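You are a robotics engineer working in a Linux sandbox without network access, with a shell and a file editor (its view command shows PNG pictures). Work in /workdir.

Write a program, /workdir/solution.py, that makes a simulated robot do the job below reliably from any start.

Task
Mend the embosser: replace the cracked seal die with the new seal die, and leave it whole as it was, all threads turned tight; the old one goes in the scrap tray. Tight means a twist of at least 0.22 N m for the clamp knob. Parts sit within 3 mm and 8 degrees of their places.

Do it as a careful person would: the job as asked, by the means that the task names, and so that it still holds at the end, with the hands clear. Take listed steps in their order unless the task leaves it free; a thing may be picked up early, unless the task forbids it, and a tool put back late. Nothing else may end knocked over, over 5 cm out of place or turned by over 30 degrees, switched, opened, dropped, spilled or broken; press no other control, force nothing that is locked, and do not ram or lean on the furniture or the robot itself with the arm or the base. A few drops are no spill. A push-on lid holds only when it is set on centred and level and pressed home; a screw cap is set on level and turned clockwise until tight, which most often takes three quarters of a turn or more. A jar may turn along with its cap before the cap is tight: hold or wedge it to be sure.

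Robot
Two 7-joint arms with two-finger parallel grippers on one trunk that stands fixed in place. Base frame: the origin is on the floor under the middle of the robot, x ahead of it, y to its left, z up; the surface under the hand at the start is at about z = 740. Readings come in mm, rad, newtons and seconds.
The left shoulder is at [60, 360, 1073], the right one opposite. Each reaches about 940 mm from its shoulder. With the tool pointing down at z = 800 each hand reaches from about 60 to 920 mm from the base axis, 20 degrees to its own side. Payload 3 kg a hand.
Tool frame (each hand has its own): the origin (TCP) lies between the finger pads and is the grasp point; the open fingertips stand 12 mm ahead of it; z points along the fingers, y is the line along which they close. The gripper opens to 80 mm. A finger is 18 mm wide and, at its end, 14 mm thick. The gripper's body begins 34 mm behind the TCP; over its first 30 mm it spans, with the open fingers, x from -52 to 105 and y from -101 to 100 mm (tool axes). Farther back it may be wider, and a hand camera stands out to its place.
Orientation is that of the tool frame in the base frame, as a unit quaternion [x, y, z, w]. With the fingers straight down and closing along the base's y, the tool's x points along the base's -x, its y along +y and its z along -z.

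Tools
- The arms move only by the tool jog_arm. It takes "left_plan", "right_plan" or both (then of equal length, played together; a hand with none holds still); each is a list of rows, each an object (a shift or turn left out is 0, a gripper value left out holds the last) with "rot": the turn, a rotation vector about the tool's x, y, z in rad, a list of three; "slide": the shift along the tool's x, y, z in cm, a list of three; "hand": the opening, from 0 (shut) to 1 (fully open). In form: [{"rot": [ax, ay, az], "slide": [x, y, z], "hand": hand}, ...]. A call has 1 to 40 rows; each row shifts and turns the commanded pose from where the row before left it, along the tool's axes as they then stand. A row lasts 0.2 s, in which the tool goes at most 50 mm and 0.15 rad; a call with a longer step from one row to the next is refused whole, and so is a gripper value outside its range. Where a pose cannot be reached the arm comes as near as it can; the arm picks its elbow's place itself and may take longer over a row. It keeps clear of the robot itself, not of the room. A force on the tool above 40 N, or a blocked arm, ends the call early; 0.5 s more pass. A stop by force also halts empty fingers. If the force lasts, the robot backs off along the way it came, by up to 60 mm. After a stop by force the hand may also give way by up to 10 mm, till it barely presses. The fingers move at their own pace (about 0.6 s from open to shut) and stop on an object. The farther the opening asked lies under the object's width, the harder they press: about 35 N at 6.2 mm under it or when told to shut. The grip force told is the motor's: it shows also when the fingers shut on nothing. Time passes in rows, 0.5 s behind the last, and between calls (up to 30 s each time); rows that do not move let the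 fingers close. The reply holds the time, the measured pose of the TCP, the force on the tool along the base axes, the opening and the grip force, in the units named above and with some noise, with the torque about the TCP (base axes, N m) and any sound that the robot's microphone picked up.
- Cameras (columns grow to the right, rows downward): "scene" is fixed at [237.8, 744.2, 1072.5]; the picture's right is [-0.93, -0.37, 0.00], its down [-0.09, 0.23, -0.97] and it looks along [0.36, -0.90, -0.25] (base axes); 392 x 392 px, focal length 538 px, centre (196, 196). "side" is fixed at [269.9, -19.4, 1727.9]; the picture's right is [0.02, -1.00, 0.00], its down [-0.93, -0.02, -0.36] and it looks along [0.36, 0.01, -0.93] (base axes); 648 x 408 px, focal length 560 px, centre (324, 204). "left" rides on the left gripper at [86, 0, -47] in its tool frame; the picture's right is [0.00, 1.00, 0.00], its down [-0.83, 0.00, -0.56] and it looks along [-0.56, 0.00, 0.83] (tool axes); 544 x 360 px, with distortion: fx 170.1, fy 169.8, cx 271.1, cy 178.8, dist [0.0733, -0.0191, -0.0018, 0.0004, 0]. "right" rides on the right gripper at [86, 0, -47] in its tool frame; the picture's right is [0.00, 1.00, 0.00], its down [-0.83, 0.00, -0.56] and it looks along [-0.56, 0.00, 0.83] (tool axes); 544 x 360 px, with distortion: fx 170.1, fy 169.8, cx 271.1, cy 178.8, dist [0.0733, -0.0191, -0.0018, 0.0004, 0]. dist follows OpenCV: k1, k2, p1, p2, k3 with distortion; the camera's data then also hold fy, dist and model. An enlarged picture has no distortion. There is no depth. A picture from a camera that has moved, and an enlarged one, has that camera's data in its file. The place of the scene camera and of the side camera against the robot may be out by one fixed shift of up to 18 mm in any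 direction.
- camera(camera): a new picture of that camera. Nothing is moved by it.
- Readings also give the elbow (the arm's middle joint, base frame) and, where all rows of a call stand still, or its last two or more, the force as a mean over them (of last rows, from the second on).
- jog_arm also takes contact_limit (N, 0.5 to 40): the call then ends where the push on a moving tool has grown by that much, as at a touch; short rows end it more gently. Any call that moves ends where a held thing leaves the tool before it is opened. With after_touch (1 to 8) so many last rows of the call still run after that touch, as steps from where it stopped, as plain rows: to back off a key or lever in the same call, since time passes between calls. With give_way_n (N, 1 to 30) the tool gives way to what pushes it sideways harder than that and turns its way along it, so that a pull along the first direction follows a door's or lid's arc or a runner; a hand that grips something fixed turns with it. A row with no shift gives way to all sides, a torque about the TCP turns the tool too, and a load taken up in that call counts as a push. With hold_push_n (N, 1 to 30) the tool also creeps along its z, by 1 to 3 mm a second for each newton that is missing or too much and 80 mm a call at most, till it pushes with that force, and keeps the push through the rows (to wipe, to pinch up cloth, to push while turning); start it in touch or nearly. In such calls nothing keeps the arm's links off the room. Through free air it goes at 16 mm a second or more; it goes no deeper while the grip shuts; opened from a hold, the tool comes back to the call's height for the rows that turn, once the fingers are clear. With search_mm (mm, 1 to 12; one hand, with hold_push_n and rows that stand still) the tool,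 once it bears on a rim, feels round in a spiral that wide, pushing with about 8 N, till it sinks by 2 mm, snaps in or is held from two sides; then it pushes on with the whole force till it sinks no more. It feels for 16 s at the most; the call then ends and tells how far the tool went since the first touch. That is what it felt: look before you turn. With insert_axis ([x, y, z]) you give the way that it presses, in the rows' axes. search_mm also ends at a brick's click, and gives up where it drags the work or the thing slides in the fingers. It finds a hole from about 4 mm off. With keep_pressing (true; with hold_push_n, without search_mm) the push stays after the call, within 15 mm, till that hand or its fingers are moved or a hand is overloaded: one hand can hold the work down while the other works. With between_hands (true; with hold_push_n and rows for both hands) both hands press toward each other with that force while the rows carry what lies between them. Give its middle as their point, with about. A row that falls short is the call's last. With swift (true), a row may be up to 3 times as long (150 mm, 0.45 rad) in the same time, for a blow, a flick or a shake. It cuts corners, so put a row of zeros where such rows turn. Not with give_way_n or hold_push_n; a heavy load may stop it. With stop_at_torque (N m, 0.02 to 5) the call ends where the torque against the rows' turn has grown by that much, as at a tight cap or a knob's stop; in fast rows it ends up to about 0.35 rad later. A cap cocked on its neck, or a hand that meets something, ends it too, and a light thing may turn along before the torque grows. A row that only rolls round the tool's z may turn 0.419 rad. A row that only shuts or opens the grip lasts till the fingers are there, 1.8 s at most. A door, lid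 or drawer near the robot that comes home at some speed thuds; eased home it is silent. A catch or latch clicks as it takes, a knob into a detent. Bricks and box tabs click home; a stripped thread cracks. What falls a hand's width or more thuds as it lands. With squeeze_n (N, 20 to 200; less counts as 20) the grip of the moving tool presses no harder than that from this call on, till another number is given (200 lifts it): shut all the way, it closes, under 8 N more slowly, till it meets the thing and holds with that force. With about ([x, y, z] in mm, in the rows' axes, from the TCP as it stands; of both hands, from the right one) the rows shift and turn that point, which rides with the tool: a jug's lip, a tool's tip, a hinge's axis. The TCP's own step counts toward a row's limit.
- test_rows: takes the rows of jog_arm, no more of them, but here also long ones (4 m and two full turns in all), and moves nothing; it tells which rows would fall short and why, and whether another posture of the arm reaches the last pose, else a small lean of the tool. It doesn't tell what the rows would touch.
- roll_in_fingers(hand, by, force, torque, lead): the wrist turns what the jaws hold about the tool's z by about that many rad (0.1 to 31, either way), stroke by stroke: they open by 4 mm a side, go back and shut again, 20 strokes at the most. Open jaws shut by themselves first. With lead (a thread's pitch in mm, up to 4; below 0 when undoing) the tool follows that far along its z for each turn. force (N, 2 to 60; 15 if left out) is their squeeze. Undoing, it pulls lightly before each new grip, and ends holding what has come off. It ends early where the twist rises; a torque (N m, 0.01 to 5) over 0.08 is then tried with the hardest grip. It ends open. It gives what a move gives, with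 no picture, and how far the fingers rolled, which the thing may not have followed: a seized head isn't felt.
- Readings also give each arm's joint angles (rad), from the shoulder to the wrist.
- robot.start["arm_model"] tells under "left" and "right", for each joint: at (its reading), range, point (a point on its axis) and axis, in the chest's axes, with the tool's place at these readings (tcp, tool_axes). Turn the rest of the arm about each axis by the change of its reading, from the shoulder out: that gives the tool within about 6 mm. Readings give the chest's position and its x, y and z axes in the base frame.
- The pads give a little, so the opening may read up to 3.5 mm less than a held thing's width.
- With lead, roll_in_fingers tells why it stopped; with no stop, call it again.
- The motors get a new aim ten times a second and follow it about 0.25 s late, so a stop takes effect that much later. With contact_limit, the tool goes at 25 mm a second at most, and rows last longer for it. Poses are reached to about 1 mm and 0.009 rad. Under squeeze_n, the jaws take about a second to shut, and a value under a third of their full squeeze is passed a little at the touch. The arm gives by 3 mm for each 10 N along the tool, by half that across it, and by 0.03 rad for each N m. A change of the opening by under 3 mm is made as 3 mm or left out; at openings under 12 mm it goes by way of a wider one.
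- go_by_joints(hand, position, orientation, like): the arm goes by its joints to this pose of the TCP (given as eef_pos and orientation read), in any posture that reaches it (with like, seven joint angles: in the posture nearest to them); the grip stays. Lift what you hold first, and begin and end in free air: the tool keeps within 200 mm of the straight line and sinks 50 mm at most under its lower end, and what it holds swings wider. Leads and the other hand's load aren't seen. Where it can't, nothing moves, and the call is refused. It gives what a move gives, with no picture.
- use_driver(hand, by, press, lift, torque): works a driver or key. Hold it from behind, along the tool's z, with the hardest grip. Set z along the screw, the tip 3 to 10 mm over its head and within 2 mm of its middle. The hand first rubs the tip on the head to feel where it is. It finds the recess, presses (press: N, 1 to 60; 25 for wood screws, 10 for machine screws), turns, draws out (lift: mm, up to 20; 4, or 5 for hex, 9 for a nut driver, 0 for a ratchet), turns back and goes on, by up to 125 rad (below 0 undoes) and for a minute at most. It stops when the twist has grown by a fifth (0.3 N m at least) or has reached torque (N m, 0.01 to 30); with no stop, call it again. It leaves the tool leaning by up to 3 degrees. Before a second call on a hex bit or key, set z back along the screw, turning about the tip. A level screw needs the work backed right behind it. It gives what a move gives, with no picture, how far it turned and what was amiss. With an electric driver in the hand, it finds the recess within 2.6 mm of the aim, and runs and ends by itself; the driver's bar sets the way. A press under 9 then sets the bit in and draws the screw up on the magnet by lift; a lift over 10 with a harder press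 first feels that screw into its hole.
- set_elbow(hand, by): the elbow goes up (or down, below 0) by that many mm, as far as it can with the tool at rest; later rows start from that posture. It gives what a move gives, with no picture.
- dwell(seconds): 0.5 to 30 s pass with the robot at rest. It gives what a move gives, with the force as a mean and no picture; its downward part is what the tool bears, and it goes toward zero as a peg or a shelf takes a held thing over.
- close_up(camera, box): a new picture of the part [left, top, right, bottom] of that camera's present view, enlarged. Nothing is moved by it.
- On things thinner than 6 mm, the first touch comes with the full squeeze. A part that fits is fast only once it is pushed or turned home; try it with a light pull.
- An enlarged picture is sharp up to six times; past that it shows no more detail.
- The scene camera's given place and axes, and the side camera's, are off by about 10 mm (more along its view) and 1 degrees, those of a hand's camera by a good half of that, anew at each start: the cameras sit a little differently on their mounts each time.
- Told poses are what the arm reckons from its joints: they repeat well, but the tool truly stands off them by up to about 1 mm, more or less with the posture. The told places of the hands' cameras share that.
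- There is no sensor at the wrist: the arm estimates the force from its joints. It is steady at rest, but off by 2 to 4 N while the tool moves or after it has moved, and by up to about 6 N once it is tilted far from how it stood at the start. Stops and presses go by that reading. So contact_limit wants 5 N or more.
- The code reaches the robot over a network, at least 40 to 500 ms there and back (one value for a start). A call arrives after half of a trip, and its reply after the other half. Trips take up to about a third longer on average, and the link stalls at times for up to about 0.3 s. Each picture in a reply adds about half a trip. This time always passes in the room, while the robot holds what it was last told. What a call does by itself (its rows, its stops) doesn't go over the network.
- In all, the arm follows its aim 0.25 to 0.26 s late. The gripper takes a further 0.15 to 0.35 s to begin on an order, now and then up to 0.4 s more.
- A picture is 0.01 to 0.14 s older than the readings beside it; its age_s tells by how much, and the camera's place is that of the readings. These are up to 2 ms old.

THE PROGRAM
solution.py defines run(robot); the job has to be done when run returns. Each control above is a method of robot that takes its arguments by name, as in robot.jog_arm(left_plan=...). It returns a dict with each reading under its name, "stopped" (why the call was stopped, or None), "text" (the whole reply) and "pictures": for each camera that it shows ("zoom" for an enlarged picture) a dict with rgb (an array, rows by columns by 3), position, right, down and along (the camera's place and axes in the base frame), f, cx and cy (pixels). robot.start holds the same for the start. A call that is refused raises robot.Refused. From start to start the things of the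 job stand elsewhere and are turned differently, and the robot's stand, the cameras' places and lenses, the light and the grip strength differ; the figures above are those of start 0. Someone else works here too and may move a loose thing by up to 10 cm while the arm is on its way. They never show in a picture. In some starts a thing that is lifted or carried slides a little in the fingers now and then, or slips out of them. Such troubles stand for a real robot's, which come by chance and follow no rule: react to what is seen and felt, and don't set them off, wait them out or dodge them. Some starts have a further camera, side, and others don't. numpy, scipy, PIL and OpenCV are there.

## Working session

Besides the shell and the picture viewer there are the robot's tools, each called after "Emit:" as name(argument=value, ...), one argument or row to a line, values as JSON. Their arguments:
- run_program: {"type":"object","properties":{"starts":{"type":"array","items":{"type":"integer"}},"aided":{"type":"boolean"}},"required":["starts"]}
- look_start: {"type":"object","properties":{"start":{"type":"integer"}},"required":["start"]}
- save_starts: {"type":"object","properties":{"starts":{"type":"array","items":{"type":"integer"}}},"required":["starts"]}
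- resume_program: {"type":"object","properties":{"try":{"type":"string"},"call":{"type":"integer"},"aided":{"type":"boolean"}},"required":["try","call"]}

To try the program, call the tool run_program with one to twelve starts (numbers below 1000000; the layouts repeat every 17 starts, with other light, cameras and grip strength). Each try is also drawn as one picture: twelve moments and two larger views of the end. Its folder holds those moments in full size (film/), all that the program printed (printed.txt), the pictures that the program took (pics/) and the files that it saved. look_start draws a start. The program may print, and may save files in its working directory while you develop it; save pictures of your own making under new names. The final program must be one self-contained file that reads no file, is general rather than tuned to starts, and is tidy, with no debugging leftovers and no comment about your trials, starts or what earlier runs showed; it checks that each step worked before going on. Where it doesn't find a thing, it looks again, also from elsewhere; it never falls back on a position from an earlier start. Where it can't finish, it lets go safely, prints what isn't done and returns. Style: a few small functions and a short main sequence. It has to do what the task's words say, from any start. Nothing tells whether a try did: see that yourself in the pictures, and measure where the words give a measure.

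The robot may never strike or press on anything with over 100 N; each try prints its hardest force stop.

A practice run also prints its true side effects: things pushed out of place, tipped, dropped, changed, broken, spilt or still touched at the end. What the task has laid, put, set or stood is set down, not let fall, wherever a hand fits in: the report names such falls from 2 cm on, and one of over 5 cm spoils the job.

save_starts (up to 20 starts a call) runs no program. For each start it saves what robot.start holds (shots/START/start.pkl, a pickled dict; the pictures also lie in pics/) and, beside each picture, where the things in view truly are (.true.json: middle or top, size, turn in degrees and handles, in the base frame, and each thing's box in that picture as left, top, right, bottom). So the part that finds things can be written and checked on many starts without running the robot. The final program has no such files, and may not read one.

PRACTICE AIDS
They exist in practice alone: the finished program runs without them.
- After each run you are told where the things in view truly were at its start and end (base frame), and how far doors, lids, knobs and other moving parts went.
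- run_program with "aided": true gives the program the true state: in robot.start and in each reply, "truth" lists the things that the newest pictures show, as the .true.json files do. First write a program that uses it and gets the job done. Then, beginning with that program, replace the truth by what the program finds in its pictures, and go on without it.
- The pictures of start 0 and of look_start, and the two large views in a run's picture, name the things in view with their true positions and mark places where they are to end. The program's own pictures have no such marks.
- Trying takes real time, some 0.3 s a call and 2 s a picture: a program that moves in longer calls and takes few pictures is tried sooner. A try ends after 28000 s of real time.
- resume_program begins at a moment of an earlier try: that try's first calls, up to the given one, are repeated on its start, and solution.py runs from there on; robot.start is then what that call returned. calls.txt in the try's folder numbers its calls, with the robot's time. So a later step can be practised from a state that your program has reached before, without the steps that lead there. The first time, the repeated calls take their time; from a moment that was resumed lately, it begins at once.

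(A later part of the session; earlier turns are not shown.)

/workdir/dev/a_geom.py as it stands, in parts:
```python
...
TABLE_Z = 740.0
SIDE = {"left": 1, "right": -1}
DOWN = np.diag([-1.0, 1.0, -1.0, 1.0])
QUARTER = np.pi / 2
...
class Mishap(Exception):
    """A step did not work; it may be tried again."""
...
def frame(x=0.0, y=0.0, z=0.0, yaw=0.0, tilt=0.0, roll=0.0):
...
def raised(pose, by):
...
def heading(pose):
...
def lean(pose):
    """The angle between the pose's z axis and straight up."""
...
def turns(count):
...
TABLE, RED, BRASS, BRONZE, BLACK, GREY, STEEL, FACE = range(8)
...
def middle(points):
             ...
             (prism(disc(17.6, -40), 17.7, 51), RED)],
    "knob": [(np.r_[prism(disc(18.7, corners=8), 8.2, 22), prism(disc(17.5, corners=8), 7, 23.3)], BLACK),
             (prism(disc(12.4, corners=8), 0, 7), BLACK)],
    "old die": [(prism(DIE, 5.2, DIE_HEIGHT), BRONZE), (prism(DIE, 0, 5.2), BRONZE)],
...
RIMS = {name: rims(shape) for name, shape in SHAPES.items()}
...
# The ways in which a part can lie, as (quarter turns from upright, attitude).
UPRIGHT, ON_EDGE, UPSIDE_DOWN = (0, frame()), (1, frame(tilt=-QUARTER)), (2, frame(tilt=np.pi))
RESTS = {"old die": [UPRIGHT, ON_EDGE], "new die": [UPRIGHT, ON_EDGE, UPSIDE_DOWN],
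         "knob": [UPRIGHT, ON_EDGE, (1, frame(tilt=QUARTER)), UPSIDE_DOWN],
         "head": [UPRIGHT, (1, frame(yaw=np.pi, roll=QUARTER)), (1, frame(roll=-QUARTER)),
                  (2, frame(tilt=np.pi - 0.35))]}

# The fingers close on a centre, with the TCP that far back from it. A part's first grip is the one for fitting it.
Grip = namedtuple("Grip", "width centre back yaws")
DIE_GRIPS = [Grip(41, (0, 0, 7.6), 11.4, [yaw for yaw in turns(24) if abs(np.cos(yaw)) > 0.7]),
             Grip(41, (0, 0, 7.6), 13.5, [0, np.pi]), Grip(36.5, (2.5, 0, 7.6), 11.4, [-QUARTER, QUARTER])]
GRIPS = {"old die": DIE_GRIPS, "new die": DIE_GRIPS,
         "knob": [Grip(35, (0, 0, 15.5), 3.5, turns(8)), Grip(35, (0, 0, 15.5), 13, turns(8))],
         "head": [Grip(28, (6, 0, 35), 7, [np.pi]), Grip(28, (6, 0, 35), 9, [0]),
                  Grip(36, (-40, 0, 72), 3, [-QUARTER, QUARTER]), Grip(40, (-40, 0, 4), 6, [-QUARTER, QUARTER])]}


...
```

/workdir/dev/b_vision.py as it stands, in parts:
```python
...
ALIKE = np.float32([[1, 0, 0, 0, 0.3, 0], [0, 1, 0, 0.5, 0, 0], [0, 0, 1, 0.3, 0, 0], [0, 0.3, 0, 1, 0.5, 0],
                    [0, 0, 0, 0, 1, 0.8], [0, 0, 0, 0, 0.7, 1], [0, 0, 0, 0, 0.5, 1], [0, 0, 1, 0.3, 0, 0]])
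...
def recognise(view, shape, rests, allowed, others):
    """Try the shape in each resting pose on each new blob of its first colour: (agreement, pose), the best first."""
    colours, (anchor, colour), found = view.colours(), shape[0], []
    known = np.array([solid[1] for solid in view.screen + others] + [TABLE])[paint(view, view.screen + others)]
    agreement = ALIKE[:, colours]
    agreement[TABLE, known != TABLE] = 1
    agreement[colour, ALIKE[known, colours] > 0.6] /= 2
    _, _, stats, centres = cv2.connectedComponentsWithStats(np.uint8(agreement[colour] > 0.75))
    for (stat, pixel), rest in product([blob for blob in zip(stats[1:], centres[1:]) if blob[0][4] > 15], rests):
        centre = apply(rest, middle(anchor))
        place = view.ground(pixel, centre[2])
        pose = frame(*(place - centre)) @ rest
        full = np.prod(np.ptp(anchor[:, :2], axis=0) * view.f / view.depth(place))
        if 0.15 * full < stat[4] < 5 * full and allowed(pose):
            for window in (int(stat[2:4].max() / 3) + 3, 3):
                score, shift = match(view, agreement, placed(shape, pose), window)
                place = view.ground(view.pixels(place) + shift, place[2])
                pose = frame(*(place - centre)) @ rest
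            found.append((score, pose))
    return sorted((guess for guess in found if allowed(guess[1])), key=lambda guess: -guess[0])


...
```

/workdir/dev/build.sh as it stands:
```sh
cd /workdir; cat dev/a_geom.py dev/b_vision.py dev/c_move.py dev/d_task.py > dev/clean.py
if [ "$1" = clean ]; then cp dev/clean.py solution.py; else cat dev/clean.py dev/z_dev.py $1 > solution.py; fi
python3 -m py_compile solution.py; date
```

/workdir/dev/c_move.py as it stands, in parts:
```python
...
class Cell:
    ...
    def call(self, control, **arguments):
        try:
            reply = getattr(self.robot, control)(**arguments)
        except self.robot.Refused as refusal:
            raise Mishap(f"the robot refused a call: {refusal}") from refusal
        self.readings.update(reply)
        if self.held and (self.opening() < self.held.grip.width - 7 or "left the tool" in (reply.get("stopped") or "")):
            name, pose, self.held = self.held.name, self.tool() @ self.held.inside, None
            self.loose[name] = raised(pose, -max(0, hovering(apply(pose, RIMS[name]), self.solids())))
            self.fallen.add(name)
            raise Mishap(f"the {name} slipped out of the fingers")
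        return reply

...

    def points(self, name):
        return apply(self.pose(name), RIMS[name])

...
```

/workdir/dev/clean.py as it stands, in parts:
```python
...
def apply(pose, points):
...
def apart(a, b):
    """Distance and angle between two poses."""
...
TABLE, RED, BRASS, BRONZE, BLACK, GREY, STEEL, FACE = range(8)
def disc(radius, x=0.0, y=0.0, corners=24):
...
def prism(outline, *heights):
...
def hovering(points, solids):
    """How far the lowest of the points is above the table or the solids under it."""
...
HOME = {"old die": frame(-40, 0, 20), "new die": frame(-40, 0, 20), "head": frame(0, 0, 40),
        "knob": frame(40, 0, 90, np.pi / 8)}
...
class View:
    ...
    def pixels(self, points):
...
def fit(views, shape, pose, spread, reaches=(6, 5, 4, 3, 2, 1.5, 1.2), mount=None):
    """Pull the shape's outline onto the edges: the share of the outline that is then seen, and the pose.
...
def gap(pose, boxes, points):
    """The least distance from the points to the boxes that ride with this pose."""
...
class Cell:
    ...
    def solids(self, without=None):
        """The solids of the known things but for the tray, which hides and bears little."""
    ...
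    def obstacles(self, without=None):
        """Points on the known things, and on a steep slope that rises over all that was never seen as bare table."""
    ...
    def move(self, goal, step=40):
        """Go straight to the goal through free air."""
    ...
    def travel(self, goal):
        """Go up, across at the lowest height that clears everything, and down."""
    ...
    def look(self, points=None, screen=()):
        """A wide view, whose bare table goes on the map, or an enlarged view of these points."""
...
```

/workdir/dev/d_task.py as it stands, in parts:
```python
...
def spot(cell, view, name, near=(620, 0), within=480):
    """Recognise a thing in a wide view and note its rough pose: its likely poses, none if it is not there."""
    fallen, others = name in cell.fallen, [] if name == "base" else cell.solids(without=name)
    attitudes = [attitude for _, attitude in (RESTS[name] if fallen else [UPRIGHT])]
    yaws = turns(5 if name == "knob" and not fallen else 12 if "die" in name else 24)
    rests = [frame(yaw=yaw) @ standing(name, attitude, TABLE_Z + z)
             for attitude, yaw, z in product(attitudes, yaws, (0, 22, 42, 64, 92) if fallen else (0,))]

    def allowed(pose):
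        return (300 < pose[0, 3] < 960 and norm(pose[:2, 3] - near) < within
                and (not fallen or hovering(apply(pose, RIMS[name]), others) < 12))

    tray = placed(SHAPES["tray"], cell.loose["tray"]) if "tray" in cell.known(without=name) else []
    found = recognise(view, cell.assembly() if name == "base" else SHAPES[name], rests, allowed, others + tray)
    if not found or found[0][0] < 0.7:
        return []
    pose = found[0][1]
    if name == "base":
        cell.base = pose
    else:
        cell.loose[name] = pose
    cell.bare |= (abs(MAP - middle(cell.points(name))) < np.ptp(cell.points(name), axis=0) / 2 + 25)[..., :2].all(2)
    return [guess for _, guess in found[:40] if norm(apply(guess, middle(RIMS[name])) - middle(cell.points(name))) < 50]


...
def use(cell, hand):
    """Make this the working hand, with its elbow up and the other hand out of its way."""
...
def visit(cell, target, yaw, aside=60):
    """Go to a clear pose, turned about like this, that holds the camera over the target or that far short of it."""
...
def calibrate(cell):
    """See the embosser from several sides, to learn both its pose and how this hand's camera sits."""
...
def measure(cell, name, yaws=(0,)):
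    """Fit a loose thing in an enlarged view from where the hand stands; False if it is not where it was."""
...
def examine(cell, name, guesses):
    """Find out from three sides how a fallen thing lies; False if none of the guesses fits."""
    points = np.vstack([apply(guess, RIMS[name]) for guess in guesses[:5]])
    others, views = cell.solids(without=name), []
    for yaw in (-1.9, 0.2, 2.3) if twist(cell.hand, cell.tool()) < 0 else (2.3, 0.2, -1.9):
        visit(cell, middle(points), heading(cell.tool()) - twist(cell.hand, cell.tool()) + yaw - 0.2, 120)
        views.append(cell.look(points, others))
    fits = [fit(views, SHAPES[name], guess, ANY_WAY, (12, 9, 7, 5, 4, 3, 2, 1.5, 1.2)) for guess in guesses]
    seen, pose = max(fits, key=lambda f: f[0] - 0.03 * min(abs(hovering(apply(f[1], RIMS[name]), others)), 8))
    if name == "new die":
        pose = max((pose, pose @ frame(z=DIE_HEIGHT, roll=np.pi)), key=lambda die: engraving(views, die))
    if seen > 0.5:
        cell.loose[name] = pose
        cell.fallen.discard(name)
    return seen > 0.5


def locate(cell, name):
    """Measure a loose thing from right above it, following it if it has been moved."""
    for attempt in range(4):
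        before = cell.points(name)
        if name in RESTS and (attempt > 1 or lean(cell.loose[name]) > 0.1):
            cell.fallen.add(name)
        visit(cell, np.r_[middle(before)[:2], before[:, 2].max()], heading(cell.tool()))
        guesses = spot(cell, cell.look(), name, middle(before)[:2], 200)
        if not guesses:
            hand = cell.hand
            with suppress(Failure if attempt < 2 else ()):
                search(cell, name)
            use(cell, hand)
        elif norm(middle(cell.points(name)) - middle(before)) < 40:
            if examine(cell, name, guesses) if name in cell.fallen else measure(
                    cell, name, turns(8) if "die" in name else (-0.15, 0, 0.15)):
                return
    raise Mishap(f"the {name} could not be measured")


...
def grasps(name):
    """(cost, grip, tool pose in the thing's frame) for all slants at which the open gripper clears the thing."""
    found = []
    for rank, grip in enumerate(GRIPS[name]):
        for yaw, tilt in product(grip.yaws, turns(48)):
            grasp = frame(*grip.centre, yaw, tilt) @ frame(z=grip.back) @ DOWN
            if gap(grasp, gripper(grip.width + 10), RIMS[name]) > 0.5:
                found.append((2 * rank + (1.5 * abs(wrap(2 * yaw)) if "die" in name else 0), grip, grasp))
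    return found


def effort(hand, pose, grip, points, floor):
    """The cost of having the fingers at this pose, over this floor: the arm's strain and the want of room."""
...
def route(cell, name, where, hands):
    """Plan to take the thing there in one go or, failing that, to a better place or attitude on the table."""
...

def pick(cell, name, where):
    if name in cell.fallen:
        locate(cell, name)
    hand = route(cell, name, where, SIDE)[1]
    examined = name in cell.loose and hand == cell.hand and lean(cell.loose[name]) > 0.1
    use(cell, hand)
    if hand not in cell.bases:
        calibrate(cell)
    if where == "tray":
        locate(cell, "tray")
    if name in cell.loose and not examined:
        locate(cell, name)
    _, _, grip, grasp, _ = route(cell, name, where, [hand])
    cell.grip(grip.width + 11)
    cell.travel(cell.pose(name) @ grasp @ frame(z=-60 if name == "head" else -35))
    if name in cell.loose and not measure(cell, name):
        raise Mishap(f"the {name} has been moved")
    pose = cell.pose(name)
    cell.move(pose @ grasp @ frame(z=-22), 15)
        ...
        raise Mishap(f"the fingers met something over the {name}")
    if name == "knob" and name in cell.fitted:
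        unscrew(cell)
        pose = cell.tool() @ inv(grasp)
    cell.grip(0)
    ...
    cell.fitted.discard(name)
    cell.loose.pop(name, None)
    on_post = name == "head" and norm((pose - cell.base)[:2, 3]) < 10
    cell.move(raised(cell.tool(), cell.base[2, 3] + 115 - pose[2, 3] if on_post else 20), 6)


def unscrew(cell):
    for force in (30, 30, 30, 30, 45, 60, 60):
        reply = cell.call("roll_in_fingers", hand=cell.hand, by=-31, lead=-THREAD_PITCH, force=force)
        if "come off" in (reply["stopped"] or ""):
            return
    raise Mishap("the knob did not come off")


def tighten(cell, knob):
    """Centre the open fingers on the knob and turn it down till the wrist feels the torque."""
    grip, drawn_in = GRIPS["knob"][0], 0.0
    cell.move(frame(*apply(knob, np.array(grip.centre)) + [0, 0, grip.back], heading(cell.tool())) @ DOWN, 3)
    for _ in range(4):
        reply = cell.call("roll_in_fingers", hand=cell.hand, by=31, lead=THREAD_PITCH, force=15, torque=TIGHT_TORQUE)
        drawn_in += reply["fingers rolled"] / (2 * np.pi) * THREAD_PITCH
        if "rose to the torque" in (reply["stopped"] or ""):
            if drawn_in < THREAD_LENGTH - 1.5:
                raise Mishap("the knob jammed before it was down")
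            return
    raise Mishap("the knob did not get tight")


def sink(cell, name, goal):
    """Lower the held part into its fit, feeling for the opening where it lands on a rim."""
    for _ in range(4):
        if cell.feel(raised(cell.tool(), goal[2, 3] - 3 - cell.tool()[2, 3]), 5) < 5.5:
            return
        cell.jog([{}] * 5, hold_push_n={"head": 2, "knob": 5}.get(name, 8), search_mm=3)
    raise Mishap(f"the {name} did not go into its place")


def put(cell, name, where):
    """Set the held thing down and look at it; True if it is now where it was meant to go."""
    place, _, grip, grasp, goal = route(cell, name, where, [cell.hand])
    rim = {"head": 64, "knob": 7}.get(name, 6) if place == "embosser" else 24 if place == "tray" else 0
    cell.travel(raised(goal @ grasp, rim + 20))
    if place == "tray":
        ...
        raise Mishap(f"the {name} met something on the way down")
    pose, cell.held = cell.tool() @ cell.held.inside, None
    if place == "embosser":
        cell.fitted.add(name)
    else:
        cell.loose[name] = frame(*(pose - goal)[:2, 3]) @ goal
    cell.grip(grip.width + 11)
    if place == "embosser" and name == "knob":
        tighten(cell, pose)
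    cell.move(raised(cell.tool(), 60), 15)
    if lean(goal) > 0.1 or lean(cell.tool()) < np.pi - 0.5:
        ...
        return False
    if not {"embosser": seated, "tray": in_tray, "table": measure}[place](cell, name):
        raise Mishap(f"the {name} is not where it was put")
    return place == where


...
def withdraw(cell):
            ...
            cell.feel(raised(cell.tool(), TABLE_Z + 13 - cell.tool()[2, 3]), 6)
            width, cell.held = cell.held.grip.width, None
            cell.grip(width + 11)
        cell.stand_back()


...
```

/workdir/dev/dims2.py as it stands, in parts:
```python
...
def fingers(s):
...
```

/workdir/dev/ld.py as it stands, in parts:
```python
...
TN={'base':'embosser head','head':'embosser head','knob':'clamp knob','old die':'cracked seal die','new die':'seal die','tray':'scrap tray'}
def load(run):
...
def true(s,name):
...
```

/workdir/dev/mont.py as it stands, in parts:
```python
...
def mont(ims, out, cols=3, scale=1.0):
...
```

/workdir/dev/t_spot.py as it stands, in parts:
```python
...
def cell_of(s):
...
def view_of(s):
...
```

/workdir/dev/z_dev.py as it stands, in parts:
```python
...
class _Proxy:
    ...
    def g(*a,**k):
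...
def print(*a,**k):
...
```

View /tmp/m.png

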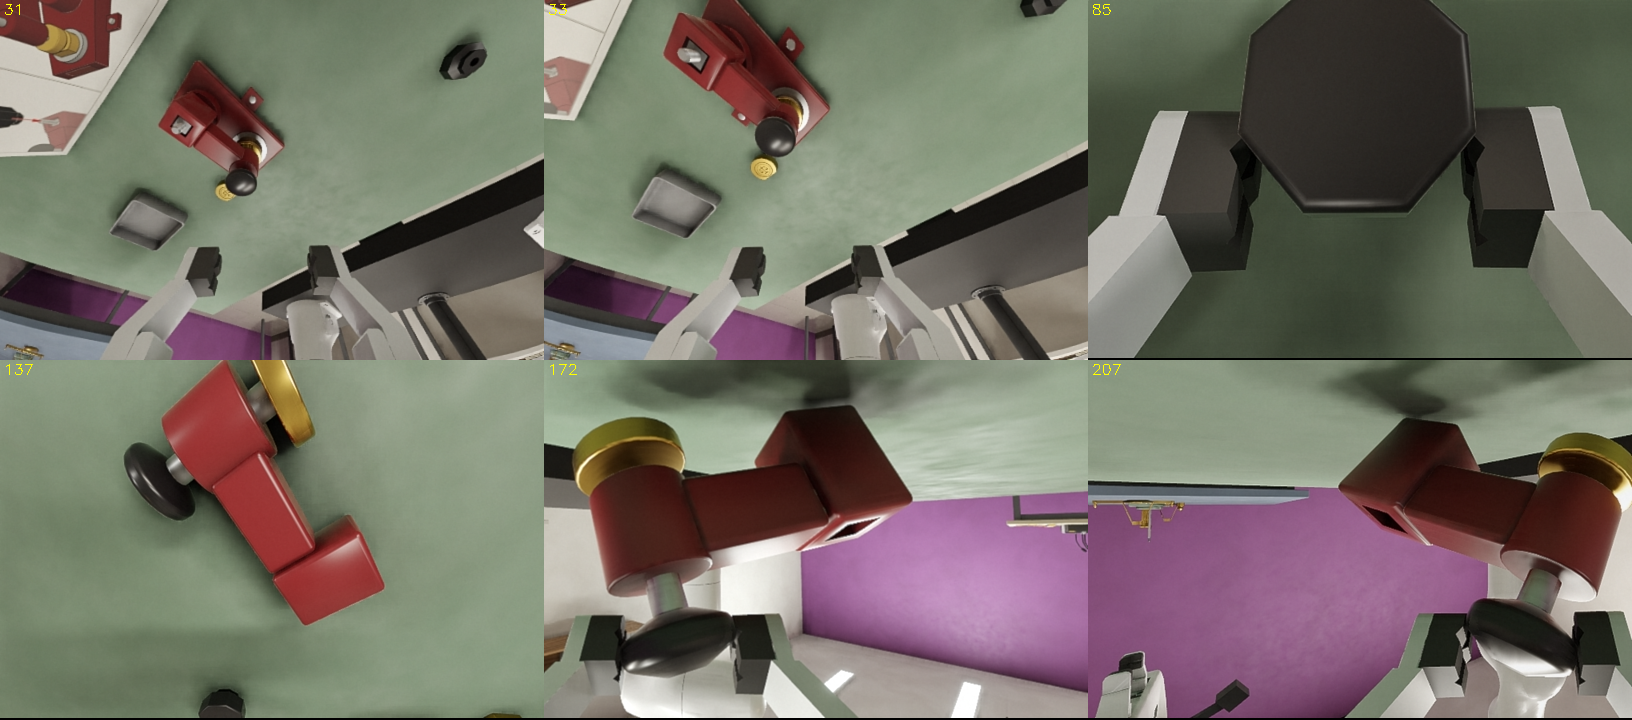

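```bash
cd /workdir; cat > /tmp/t2.py <<'E'
import sys; sys.path.insert(0,'/workdir/dev')
from t_spot import *
S=load('24_0')[0]
def K(a,b,c,d,e,f,g): return [(np.r_[prism(disc(a,corners=8),b,c),prism(disc(d,corners=8),e),prism(disc(f,corners=8),g)],BLACK),(prism(disc(f,corners=8),0,g),BLACK)]
ims=[]
sh=K(18.7,9.5,22,17.3,23.3,12.4,5)
for n in (71,90,124,132):
    s=S[n]; v=view_of(s)
    P=s['tool']@s['held'][1] if s['held'] else (true(s,'knob') if n==90 else s['loose']['knob'])
    seen,P=fit([v],sh,P,[2,2,2,.02,.02,.05]); print(seen,np.round(P[:3,3],1))
    im=cv2.resize((255*(s['rgb']/255.)**0.5).astype(np.uint8),None,fx=1.5,fy=1.5)
    for c,_ in sh:
        for p in v.pixels(apply(P,c)): cv2.circle(im,tuple(np.int32(np.round((p+.5)*1.5-.5))),2,(255,0,255),-1)
    ims.append(im)
mont(ims,'/tmp/m.png',2)
E
python3 /tmp/t2.py
```

```text
0.926829268292683 [440.   67.8 781.4]
0.9841269841269841 [439.4  44.6 740.2]
0.8071428571428572 [438.5  92.5 756.2]
0.990909090909091 [434.9  80.5 764. ]
```

View /tmp/m.png

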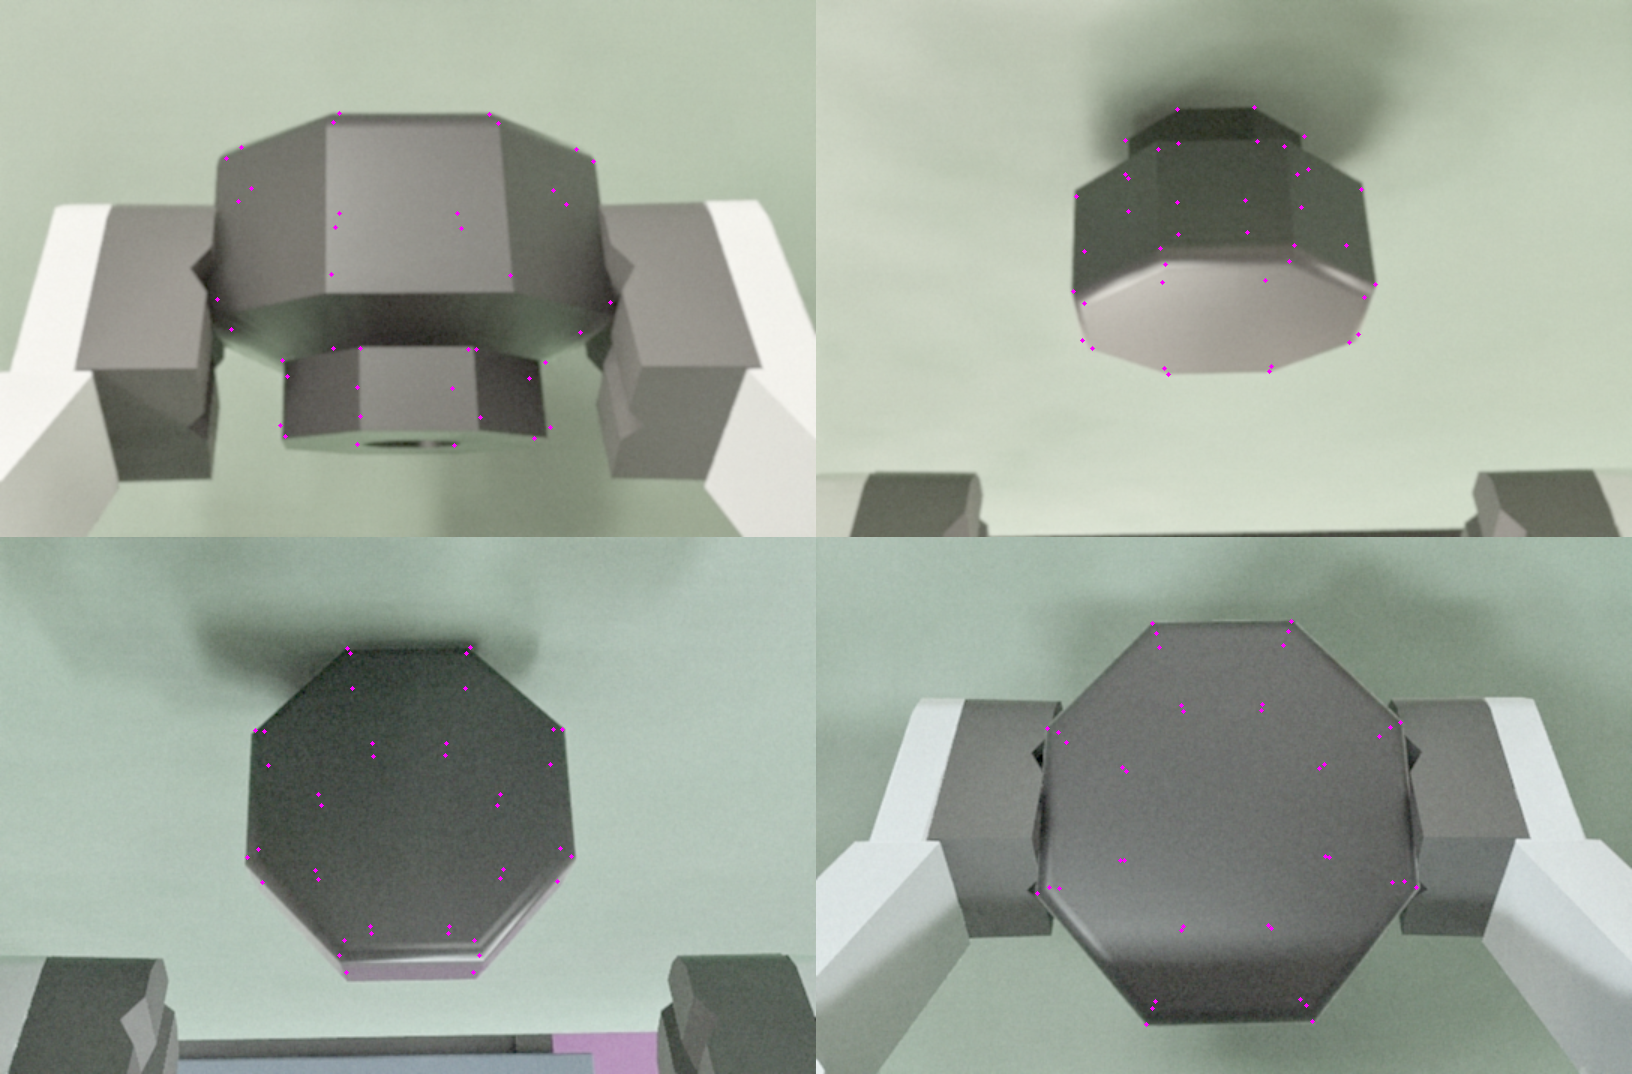

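```bash
cd /workdir; python3 - <<'E'
def sub(path,pairs):
    s=open(path).read()
    for a,b in pairs:
        assert s.count(a)==1,(path,a,s.count(a))
        s=s.replace(a,b)
    open(path,'w').write(s)
sub('dev/a_geom.py',[
("""    "knob": [(np.r_[prism(disc(18.7, corners=8), 8.2, 22), prism(disc(17.5, corners=8), 7, 23.3)], BLACK),
             (prism(disc(12.4, corners=8), 0, 7), BLACK)],""",
"""    "knob": [(np.vstack([prism(disc(radius, corners=8), z)
                         for radius, z in ((12.3, 6), (18.7, 9.3), (18.7, 22.6), (17.4, 23.8))]), BLACK),
             (prism(disc(12.3, corners=8), 0, 6), BLACK)],"""),
("""UPRIGHT, ON_EDGE, UPSIDE_DOWN = (0, frame()), (1, frame(tilt=-QUARTER)), (2, frame(tilt=np.pi))
RESTS = {"old die": [UPRIGHT, ON_EDGE], "new die": [UPRIGHT, ON_EDGE, UPSIDE_DOWN],
         "knob": [UPRIGHT, ON_EDGE, (1, frame(tilt=QUARTER)), UPSIDE_DOWN],
         "head": [UPRIGHT, (1, frame(yaw=np.pi, roll=QUARTER)), (1, frame(roll=-QUARTER)),
                  (2, frame(tilt=np.pi - 0.35))]}
""","""UPRIGHT, UPSIDE_DOWN = (0, frame()), (2, frame(tilt=np.pi))
ON_EDGE = [(1, frame(tilt=-QUARTER)), (1.2, frame(tilt=QUARTER))]
RESTS = {"old die": [UPRIGHT, *ON_EDGE], "new die": [UPRIGHT, *ON_EDGE, UPSIDE_DOWN],
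         "knob": [UPRIGHT, *ON_EDGE, (1.4, frame(tilt=1.0)), UPSIDE_DOWN],
         "head": [UPRIGHT, (1, frame(roll=QUARTER)), (1, frame(roll=-QUARTER))]}
"""),
("""Grip = namedtuple("Grip", "width centre back yaws")
""","""Grip = namedtuple("Grip", "width centre back yaws roll", defaults=[0])
"""),
("""         "knob": [Grip(35, (0, 0, 15.5), 3.5, turns(8)), Grip(35, (0, 0, 15.5), 13, turns(8))],
         "head": [Grip(28, (6, 0, 35), 7, [np.pi]), Grip(28, (6, 0, 35), 9, [0]),
                  Grip(36, (-40, 0, 72), 3, [-QUARTER, QUARTER]), Grip(40, (-40, 0, 4), 6, [-QUARTER, QUARTER])]}
""","""         "knob": [Grip(35, (0, 0, 16), 3, turns(8)), Grip(35, (0, 0, 16), 10.5, turns(8))],
         "head": [Grip(28, (6, 0, 35), 7, [np.pi]), Grip(28, (6, 0, 35), 9, [0]),
                  Grip(25, (4, 0, 34.6), 3, [0, np.pi], QUARTER)]}
DOME_GRIP = Grip(36, (-40, 0, 71.8), 4, [-QUARTER, QUARTER])
"""),
])
sub('dev/b_vision.py',[
("""    agreement[TABLE, known != TABLE] = 1
    agreement[colour, ALIKE[known, colours] > 0.6] /= 2
""","""    agreement[:, (known != TABLE) & (ALIKE[known, colours] > 0.6)] *= 0.4
    agreement[TABLE, known != TABLE] = 1
"""),
])
sub('dev/d_task.py',[
("""    return [guess for _, guess in found[:40] if norm(apply(guess, middle(RIMS[name])) - middle(cell.points(name))) < 50]
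""","""    here = [guess for _, guess in found if norm(apply(guess, middle(RIMS[name])) - middle(cell.points(name))) < 40]
    return [guess for attitude in attitudes for guess in [g for g in here if g[2, :3] @ attitude[2, :3] > 0.99][:7]]
"""),
("""    points = np.vstack([apply(guess, RIMS[name]) for guess in guesses[:5]])
    others, views = cell.solids(without=name), []
""","""    points, others, views = cell.points(name), cell.solids(without=name), []
"""),
("""        before = cell.points(name)
        if name in RESTS and (attempt > 1 or lean(cell.loose[name]) > 0.1):
            cell.fallen.add(name)
        visit(cell, np.r_[middle(before)[:2], before[:, 2].max()], heading(cell.tool()))
        guesses = spot(cell, cell.look(), name, middle(before)[:2], 200)
""","""        before = cell.points(name)
        if name in RESTS and (attempt > 1 or lean(cell.loose[name]) > 0.1 or before[:, 2].min() > TABLE_Z + 8):
            cell.fallen.add(name)
        visit(cell, np.r_[middle(before)[:2], before[:, 2].max()], heading(cell.tool()))
        guesses = spot(cell, cell.look(), name, middle(before)[:2], 400 if name in cell.fallen else 200)
"""),
("""            grasp = frame(*grip.centre, yaw, tilt) @ frame(z=grip.back) @ DOWN
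""","""            grasp = frame(*grip.centre, roll=grip.roll) @ frame(yaw=yaw, tilt=tilt) @ frame(z=grip.back) @ DOWN
"""),
("""def pick(cell, name, where):
    if name in cell.fallen:
        locate(cell, name)
    hand = route(cell, name, where, SIDE)[1]
    examined = name in cell.loose and hand == cell.hand and lean(cell.loose[name]) > 0.1
    use(cell, hand)
    if hand not in cell.bases:
        calibrate(cell)
    if where == "tray":
        locate(cell, "tray")
    if name in cell.loose and not examined:
        locate(cell, name)
    _, _, grip, grasp, _ = route(cell, name, where, [hand])
    cell.grip(grip.width + 11)
    cell.travel(cell.pose(name) @ grasp @ frame(z=-60 if name == "head" else -35))
    if name in cell.loose and not measure(cell, name):
        raise Mishap(f"the {name} has been moved")
""","""def work_with(cell, hand):
    use(cell, hand)
    if hand not in cell.bases:
        calibrate(cell)


def seize(cell, name, grip, grasp):
    \"\"\"Look at the thing once more from just above, go down round it and shut the fingers.\"\"\"
    cell.grip(grip.width + 11)
    cell.travel(cell.pose(name) @ grasp @ frame(z=-60 if name == "head" else -35))
    if name in cell.loose and not measure(cell, name):
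        raise Mishap(f"the {name} has been moved")
"""),
("""    cell.loose.pop(name, None)
    on_post = name == "head" and norm((pose - cell.base)[:2, 3]) < 10
    cell.move(raised(cell.tool(), cell.base[2, 3] + 115 - pose[2, 3] if on_post else 20), 6)
""","""    cell.loose.pop(name, None)


def roll_up(cell):
    \"\"\"Stand the head up from its side by leading its dome over its lower edge; False where there is no room.\"\"\"
    lying, points = cell.loose["head"], cell.obstacles(without="head")
    edge = frame(y=-19 * np.sign(lying[2, 1]))
    poses = [lying @ edge @ frame(roll=-np.sign(lying[2, 1]) * angle) @ inv(edge) for angle in np.linspace(0, lean(lying), 9)]
    options = []
    for hand, yaw in product(SIDE, DOME_GRIP.yaws):
        yaw += np.arctan2(lying[1, 0], lying[0, 0])
        tools = [frame(*apply(pose, np.array(DOME_GRIP.centre)), yaw) @ frame(z=DOME_GRIP.back) @ DOWN for pose in poses]
        options.append((max(effort(hand, tool, DOME_GRIP, points, TABLE_Z) for tool in tools) + (hand != cell.hand), hand, tools))
    cost, hand, tools = min(options, key=lambda option: option[0])
    if cost == np.inf or gap(poses[-1], np.array([[RIMS["head"].min(0), RIMS["head"].max(0)]]), points) < 15:
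        return False
    work_with(cell, hand)
    seize(cell, "head", DOME_GRIP, inv(lying) @ tools[0])
    shift = cell.tool() - tools[0]
    for tool, pose in zip(tools[1:], poses[1:]):
        cell.held = cell.held._replace(inside=inv(tool) @ pose)
        cell.move(raised(frame(*shift[:2, 3]) @ tool, 1.5), 4)
    let_go(cell, cell.tool() @ cell.held.inside)
    cell.move(raised(cell.tool(), 60), 15)
    cell.fallen.add("head")
    return True


def pick(cell, name, where):
    located = name in cell.fallen
    if located:
        locate(cell, name)
    if name == "head" and abs(cell.pose(name)[2, 1]) > 0.95 and roll_up(cell):
        locate(cell, name)
    work_with(cell, route(cell, name, where, SIDE)[1])
    if where == "tray":
        locate(cell, "tray")
    if name in cell.loose and not located:
        locate(cell, name)
    seize(cell, name, *route(cell, name, where, [cell.hand])[2:4])
    pose = cell.tool() @ cell.held.inside
    on_post = name == "head" and norm((pose - cell.base)[:2, 3]) < 10
    cell.move(raised(cell.tool(), cell.base[2, 3] + 115 - pose[2, 3] if on_post else 20), 6)


def let_go(cell, pose):
    \"\"\"Open the fingers from the held thing, which stays at this pose.\"\"\"
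    held, cell.held = cell.held, None
    cell.loose[held.name] = pose
    cell.grip(held.grip.width + 11)
"""),
("""    pose, cell.held = cell.tool() @ cell.held.inside, None
    if place == "embosser":
        cell.fitted.add(name)
    else:
        cell.loose[name] = frame(*(pose - goal)[:2, 3]) @ goal
    cell.grip(grip.width + 11)
    if place == "embosser" and name == "knob":
        tighten(cell, pose)
""","""    let_go(cell, frame(*(cell.tool() @ cell.held.inside - goal)[:2, 3]) @ goal)
    if place == "embosser":
        pose = cell.loose.pop(name)
        cell.fitted.add(name)
        if name == "knob":
            tighten(cell, pose)
"""),
("""    place, _, grip, grasp, goal = route(cell, name, where, [cell.hand])
""","""    place, _, _, grasp, goal = route(cell, name, where, [cell.hand])
"""),
("""            width, cell.held = cell.held.grip.width, None
            cell.grip(width + 11)
""","""            let_go(cell, cell.tool() @ cell.held.inside)
"""),
])
E
grep -n "tighten" -A4 dev/d_task.py | head -30
```

```text
348:def tighten(cell, knob):
349-    """Centre the open fingers on the knob and turn it down till the wrist feels the torque."""
350-    grip, drawn_in = GRIPS["knob"][0], 0.0
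351-    cell.move(frame(*apply(knob, np.array(grip.centre)) + [0, 0, grip.back], heading(cell.tool())) @ DOWN, 3)
352-    for _ in range(4):
--
394:            tighten(cell, pose)
395-    cell.move(raised(cell.tool(), 60), 15)
396-    if lean(goal) > 0.1 or lean(cell.tool()) < np.pi - 0.5:
397-        cell.fallen.add(name)
398-        return False
```

```bash
cd /workdir; cat > dev/sub.py <<'E'
def sub(path,pairs):
    s=open('/workdir/dev/'+path).read()
    for a,b in pairs:
        assert s.count(a)==1,(path,a,s.count(a))
        s=s.replace(a,b)
    open('/workdir/dev/'+path,'w').write(s)
E
python3 - <<'E'
import sys; sys.path.insert(0,'dev')
from sub import sub
sub('d_task.py',[
("""    located = name in cell.fallen
""","""    located = name in cell.fallen or lean(cell.pose(name)) > 0.1
"""),
("""    if name == "knob" and name in cell.fitted:
        unscrew(cell)
""","""    if name == "knob" and apart(pose, cell.base @ HOME[name])[0] < 12:
        unscrew(cell)
"""),
("""    if not {"embosser": seated, "tray": in_tray, "table": measure}[place](cell, name):
        raise Mishap(f"the {name} is not where it was put")
""","""    if not {"embosser": seated, "tray": in_tray, "table": measure}[place](cell, name):
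        cell.lose(name, cell.pose(name))
        raise Mishap(f"the {name} is not where it was put")
"""),
("""        cell.fallen.add(name)
        return False
""","""        cell.lose(name, cell.pose(name))
        return False
"""),
("""    cell.fallen.add("head")
""","""    cell.lose("head", cell.pose("head"))
"""),
])
sub('c_move.py',[
("""            self.loose[name] = raised(pose, -max(0, hovering(apply(pose, RIMS[name]), self.solids())))
            self.fallen.add(name)
""","""            self.lose(name, raised(pose, -max(0, hovering(apply(pose, RIMS[name]), self.solids()))))
"""),
("""    def points(self, name):
""","""    def lose(self, name, pose):
        \"\"\"Note that the thing is somewhere near this pose and may lie any way up.\"\"\"
        self.loose[name] = pose
        self.fitted.discard(name)
        self.fallen.add(name)

    def points(self, name):
"""),
])
E
bash dev/build.sh clean
cat > dev/t_exam.py <<'E'
import sys; sys.path.insert(0,'/workdir/dev')
from t_spot import *
def desc(name,p): return '%s lean %3.0f'%(np.round(middle(apply(p,RIMS[name])),1),np.degrees(lean(p)))
for run in sys.argv[1:]:
    S,_=load(run); ns=sorted(S)
    for i,n in enumerate(ns):
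        s=S[n]
        if 'dist' not in s or not s.get('fallen') or 'calibrate' in s['stack']: continue
        name=sorted(s['fallen'])[0]; c=cell_of(s); c.fallen={name}; t0=time.time()
        g=spot(c,view_of(s),name,middle(c.points(name))[:2],400); T=s['truth'].get(TN[name],{})
        line='%s:%d %s spot %.2f %s n%d %.0fs TRUE %s tilt %s n%s'%(run,n,name,last[0],desc(name,c.loose[name]) if g else '',len(g),time.time()-t0,T.get('centre'),T.get('tilt'),T.get('n'))
        ex=[S[m] for m in ns[i+1:i+4] if 'examine' in S[m]['stack']]
        if g and len(ex)==3 and norm(middle(c.points(name))-middle(apply(ex[0]['loose'][name],RIMS[name])))<40:
            others=c.solids(without=name); it=iter(ex)
            def look(points,screen):
                v=view_of(next(it)); v.screen+=list(screen); return v
            c.look=look; c.tool=lambda:s['tool']; C.visit=lambda *a:None
            _f=C.fit; fits=[]
            C.fit=lambda *a:(fits.append(_f(*a)),fits[-1])[1]
            ok=examine(c,name,g); C.fit=_f
            by={}
            for sc,p in fits:
                k=int(round(np.degrees(lean(p))/30)*30); v=(round(float(sc),2),round(float(hovering(apply(p,RIMS[name]),others)),1)); by[k]=max(by.get(k,(0,0)),v)
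            line+='\n      examine %s %s %s'%(ok,desc(name,c.loose[name]),by)
        print(line,flush=True)
        if n>280: break
E
python3 dev/t_exam.py 24_0 24_3
```

```text
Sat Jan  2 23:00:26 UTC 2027
24_0:29 knob spot 0.52  n0 4s TRUE [715.0, 81.0, 752.0] tilt 180 n29
24_0:32 knob spot 0.86 [710.8  77.1 758.2] lean  57 n35 5s TRUE [715.0, 81.0, 752.0] tilt 180 n32
24_0:34 knob spot 0.89 [709.1  81.6 757.3] lean  90 n35 5s TRUE [715.0, 81.0, 752.0] tilt 180 n34
      examine True [715.4  80.7 750.9] lean 178 {0: (0.79, -9.1), 60: (0.54, -10.0), 90: (0.51, -11.6), 120: (0.6, -10.3), 180: (0.85, -1.4)}
24_0:53 knob spot 0.89 [715.4  82.1 757.3] lean  90 n35 7s TRUE [715.0, 81.0, 752.0] tilt 180 n53
      examine True [715.6  80.6 751.9] lean 178 {0: (0.83, -8.0), 120: (0.57, -9.5), 90: (0.6, -9.7), 60: (0.57, -10.5), 180: (0.85, -0.4)}
24_0:77 knob spot 0.92 [440.1  39.3 751.9] lean 180 n35 6s TRUE [439.0, 45.0, 752.0] tilt 0 n77
24_0:79 knob spot 0.96 [441.1  41.8 751.9] lean 180 n35 3s TRUE [439.0, 45.0, 752.0] tilt 0 n79
      examine True [439.4  44.3 751.6] lean   0 {0: (0.98, -0.4), 90: (0.66, -1.9), 120: (0.66, -3.0), 60: (0.54, -2.4), 180: (0.87, 7.0)}
24_0:104 knob spot 0.88 [438.9  74.6 758.2] lean  57 n35 5s TRUE [439.0, 80.0, 758.0] tilt 90 n104
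      examine True [439.   79.8 757.4] lean  90 {0: (0.61, -0.0), 90: (0.94, 0.1), 120: (0.57, -1.2), 30: (0.56, -1.1), 180: (0.6, 6.6)}
24_0:114 knob spot 0.83 [439.   79.8 757.3] lean  90 n35 4s TRUE [439.0, 80.0, 758.0] tilt 90 n114
      examine True [438.7  79.9 756.3] lean  89 {0: (0.57, -1.2), 90: (0.93, -1.2), 60: (0.51, -2.0), 30: (0.44, -1.5), 180: (0.56, 4.7)}
24_0:138 knob spot 0.87 [435.2  80.3 751.9] lean 180 n35 2s TRUE [437.0, 80.0, 752.0] tilt 0 n138
      examine True [436.8  80.3 750.7] lean   1 {0: (0.97, -1.5), 90: (0.64, -3.0), 120: (0.65, -5.0), 60: (0.51, -3.7), 180: (0.82, 5.9)}
24_3:31 knob spot 0.90 [ 529.9 -256.   758.2] lean  57 n35 6s TRUE [537.0, -268.0, 761.0] tilt 137 n26
24_3:33 knob spot 0.74 [613.1 -12.  757.3] lean  90 n35 9s TRUE [537.0, -268.0, 761.0] tilt 137 n26
      examine False [613.1 -12.  757.3] lean  90 {0: (0.08, -108.8), 90: (0.47, -37.1), 60: (0.27, -103.8), 180: (0.22, -113.8)}
24_3:41 knob spot 0.87 [ 524.4 -251.9  758.2] lean  57 n35 3s TRUE [537.0, -268.0, 761.0] tilt 137 n26
24_3:44 knob spot 0.88 [ 523.5 -254.9  757.3] lean  90 n35 3s TRUE [537.0, -268.0, 761.0] tilt 137 n26
24_3:46 knob spot 0.90 [ 522.  -260.   758.2] lean  57 n35 5s TRUE [537.0, -268.0, 761.0] tilt 137 n26
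      examine True [ 523.2 -259.9  751.1] lean 179 {0: (0.85, -8.6), 90: (0.63, -9.9), 120: (0.5, -11.2), 60: (0.54, -11.2), 30: (0.55, -12.5), 180: (0.9, -1.1)}
24_3:65 knob spot 0.89 [ 564.4 -280.5  757.3] lean  90 n35 5s TRUE [566.0, -281.0, 758.0] tilt 90 n65
24_3:67 knob spot 0.84 [ 565.3 -281.1  757.3] lean  90 n35 3s TRUE [566.0, -281.0, 758.0] tilt 90 n67
      examine True [ 565.1 -279.7  756.7] lean  90 {0: (0.59, 0.3), 90: (0.94, -0.6), 30: (0.49, -3.0), 60: (0.49, -0.7), 180: (0.59, 4.6)}
24_3:91 knob spot 0.87 [ 553.5 -244.1  751.9] lean 180 n35 4s TRUE [556.0, -246.0, 752.0] tilt 0 n91
      examine True [ 556.  -246.7  751.3] lean   2 {0: (0.94, -1.1), 90: (0.68, -2.7), 120: (0.57, -3.9), 30: (0.62, -4.9), 180: (0.85, 5.8)}
24_3:133 head spot 0.86 [ 399.9 -107.6  759.8] lean  90 n21 5s TRUE [400.0, -97.0, 760.0] tilt 93 n133
24_3:135 head spot 0.86 [ 399.4 -106.6  759.8] lean  90 n21 3s TRUE [400.0, -97.0, 760.0] tilt 93 n135
      examine True [ 398.8 -108.3  760. ] lean  93 {0: (0.3, -10.8), 30: (0.14, -8.4), 90: (0.75, -0.7), 120: (0.2, -20.0)}
24_3:154 head spot 0.84 [ 399.2 -111.9  759.8] lean  90 n21 2s TRUE [400.0, -97.0, 760.0] tilt 93 n154
      examine True [ 398.8 -108.9  760.5] lean  93 {30: (0.19, -19.5), 0: (0.2, -21.8), 90: (0.74, -0.2), 120: (0.19, -9.2)}
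24_3:178 head spot 0.89 [442.7   1.2 759.8] lean  90 n21 2s TRUE [444.0, -4.0, 760.0] tilt 93 n178
      examine True [442.4   3.8 760.2] lean  93 {0: (0.24, -22.7), 30: (0.1, -13.4), 90: (0.76, -0.5), 120: (0.12, -16.9)}
24_3:189 head spot 0.89 [442.5   4.7 759.8] lean  90 n21 5s TRUE [444.0, -4.0, 760.0] tilt 93 n189
      examine True [442.6   4.1 759.9] lean  93 {0: (0.19, -10.4), 30: (0.2, -17.8), 120: (0.14, -5.0), 60: (0.14, -13.9), 90: (0.78, -0.9)}
24_3:213 head spot 0.74 [408.4  -5.4 759.8] lean  90 n21 2s TRUE [412.0, -1.0, 760.0] tilt 93 n213
      examine True [410.8  -8.  760.5] lean  93 {0: (0.23, -14.4), 30: (0.17, -17.5), 90: (0.73, -0.1), 120: (0.18, -11.3)}
24_3:223 head spot 0.91 [411.1  -7.3 759.8] lean  90 n21 2s TRUE [412.0, -1.0, 760.0] tilt 93 n223
      examine True [411.   -8.5 760.6] lean  93 {30: (0.22, -25.7), 0: (0.18, -5.2), 90: (0.78, -0.2), 120: (0.14, -5.0)}
24_3:242 head spot 0.52  n0 3s TRUE [398.0, 92.0, 760.0] tilt 93 n242
24_3:245 head spot 0.61  n0 7s TRUE [398.0, 92.0, 760.0] tilt 93 n245
24_3:247 head spot 0.59  n0 9s TRUE [398.0, 92.0, 760.0] tilt 93 n247
24_3:255 head spot 0.60  n0 18s TRUE [398.0, 92.0, 760.0] tilt 93 n255
24_3:263 head spot 0.58  n0 14s TRUE [398.0, 92.0, 760.0] tilt 93 n263
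24_3:272 head spot 0.64  n0 12s TRUE [398.0, 92.0, 760.0] tilt 93 n272
24_3:280 head spot 0.59  n0 12s TRUE [398.0, 92.0, 760.0] tilt 93 n280
24_3:288 head spot 0.65  n0 11s TRUE [398.0, 92.0, 760.0] tilt 93 n288
```

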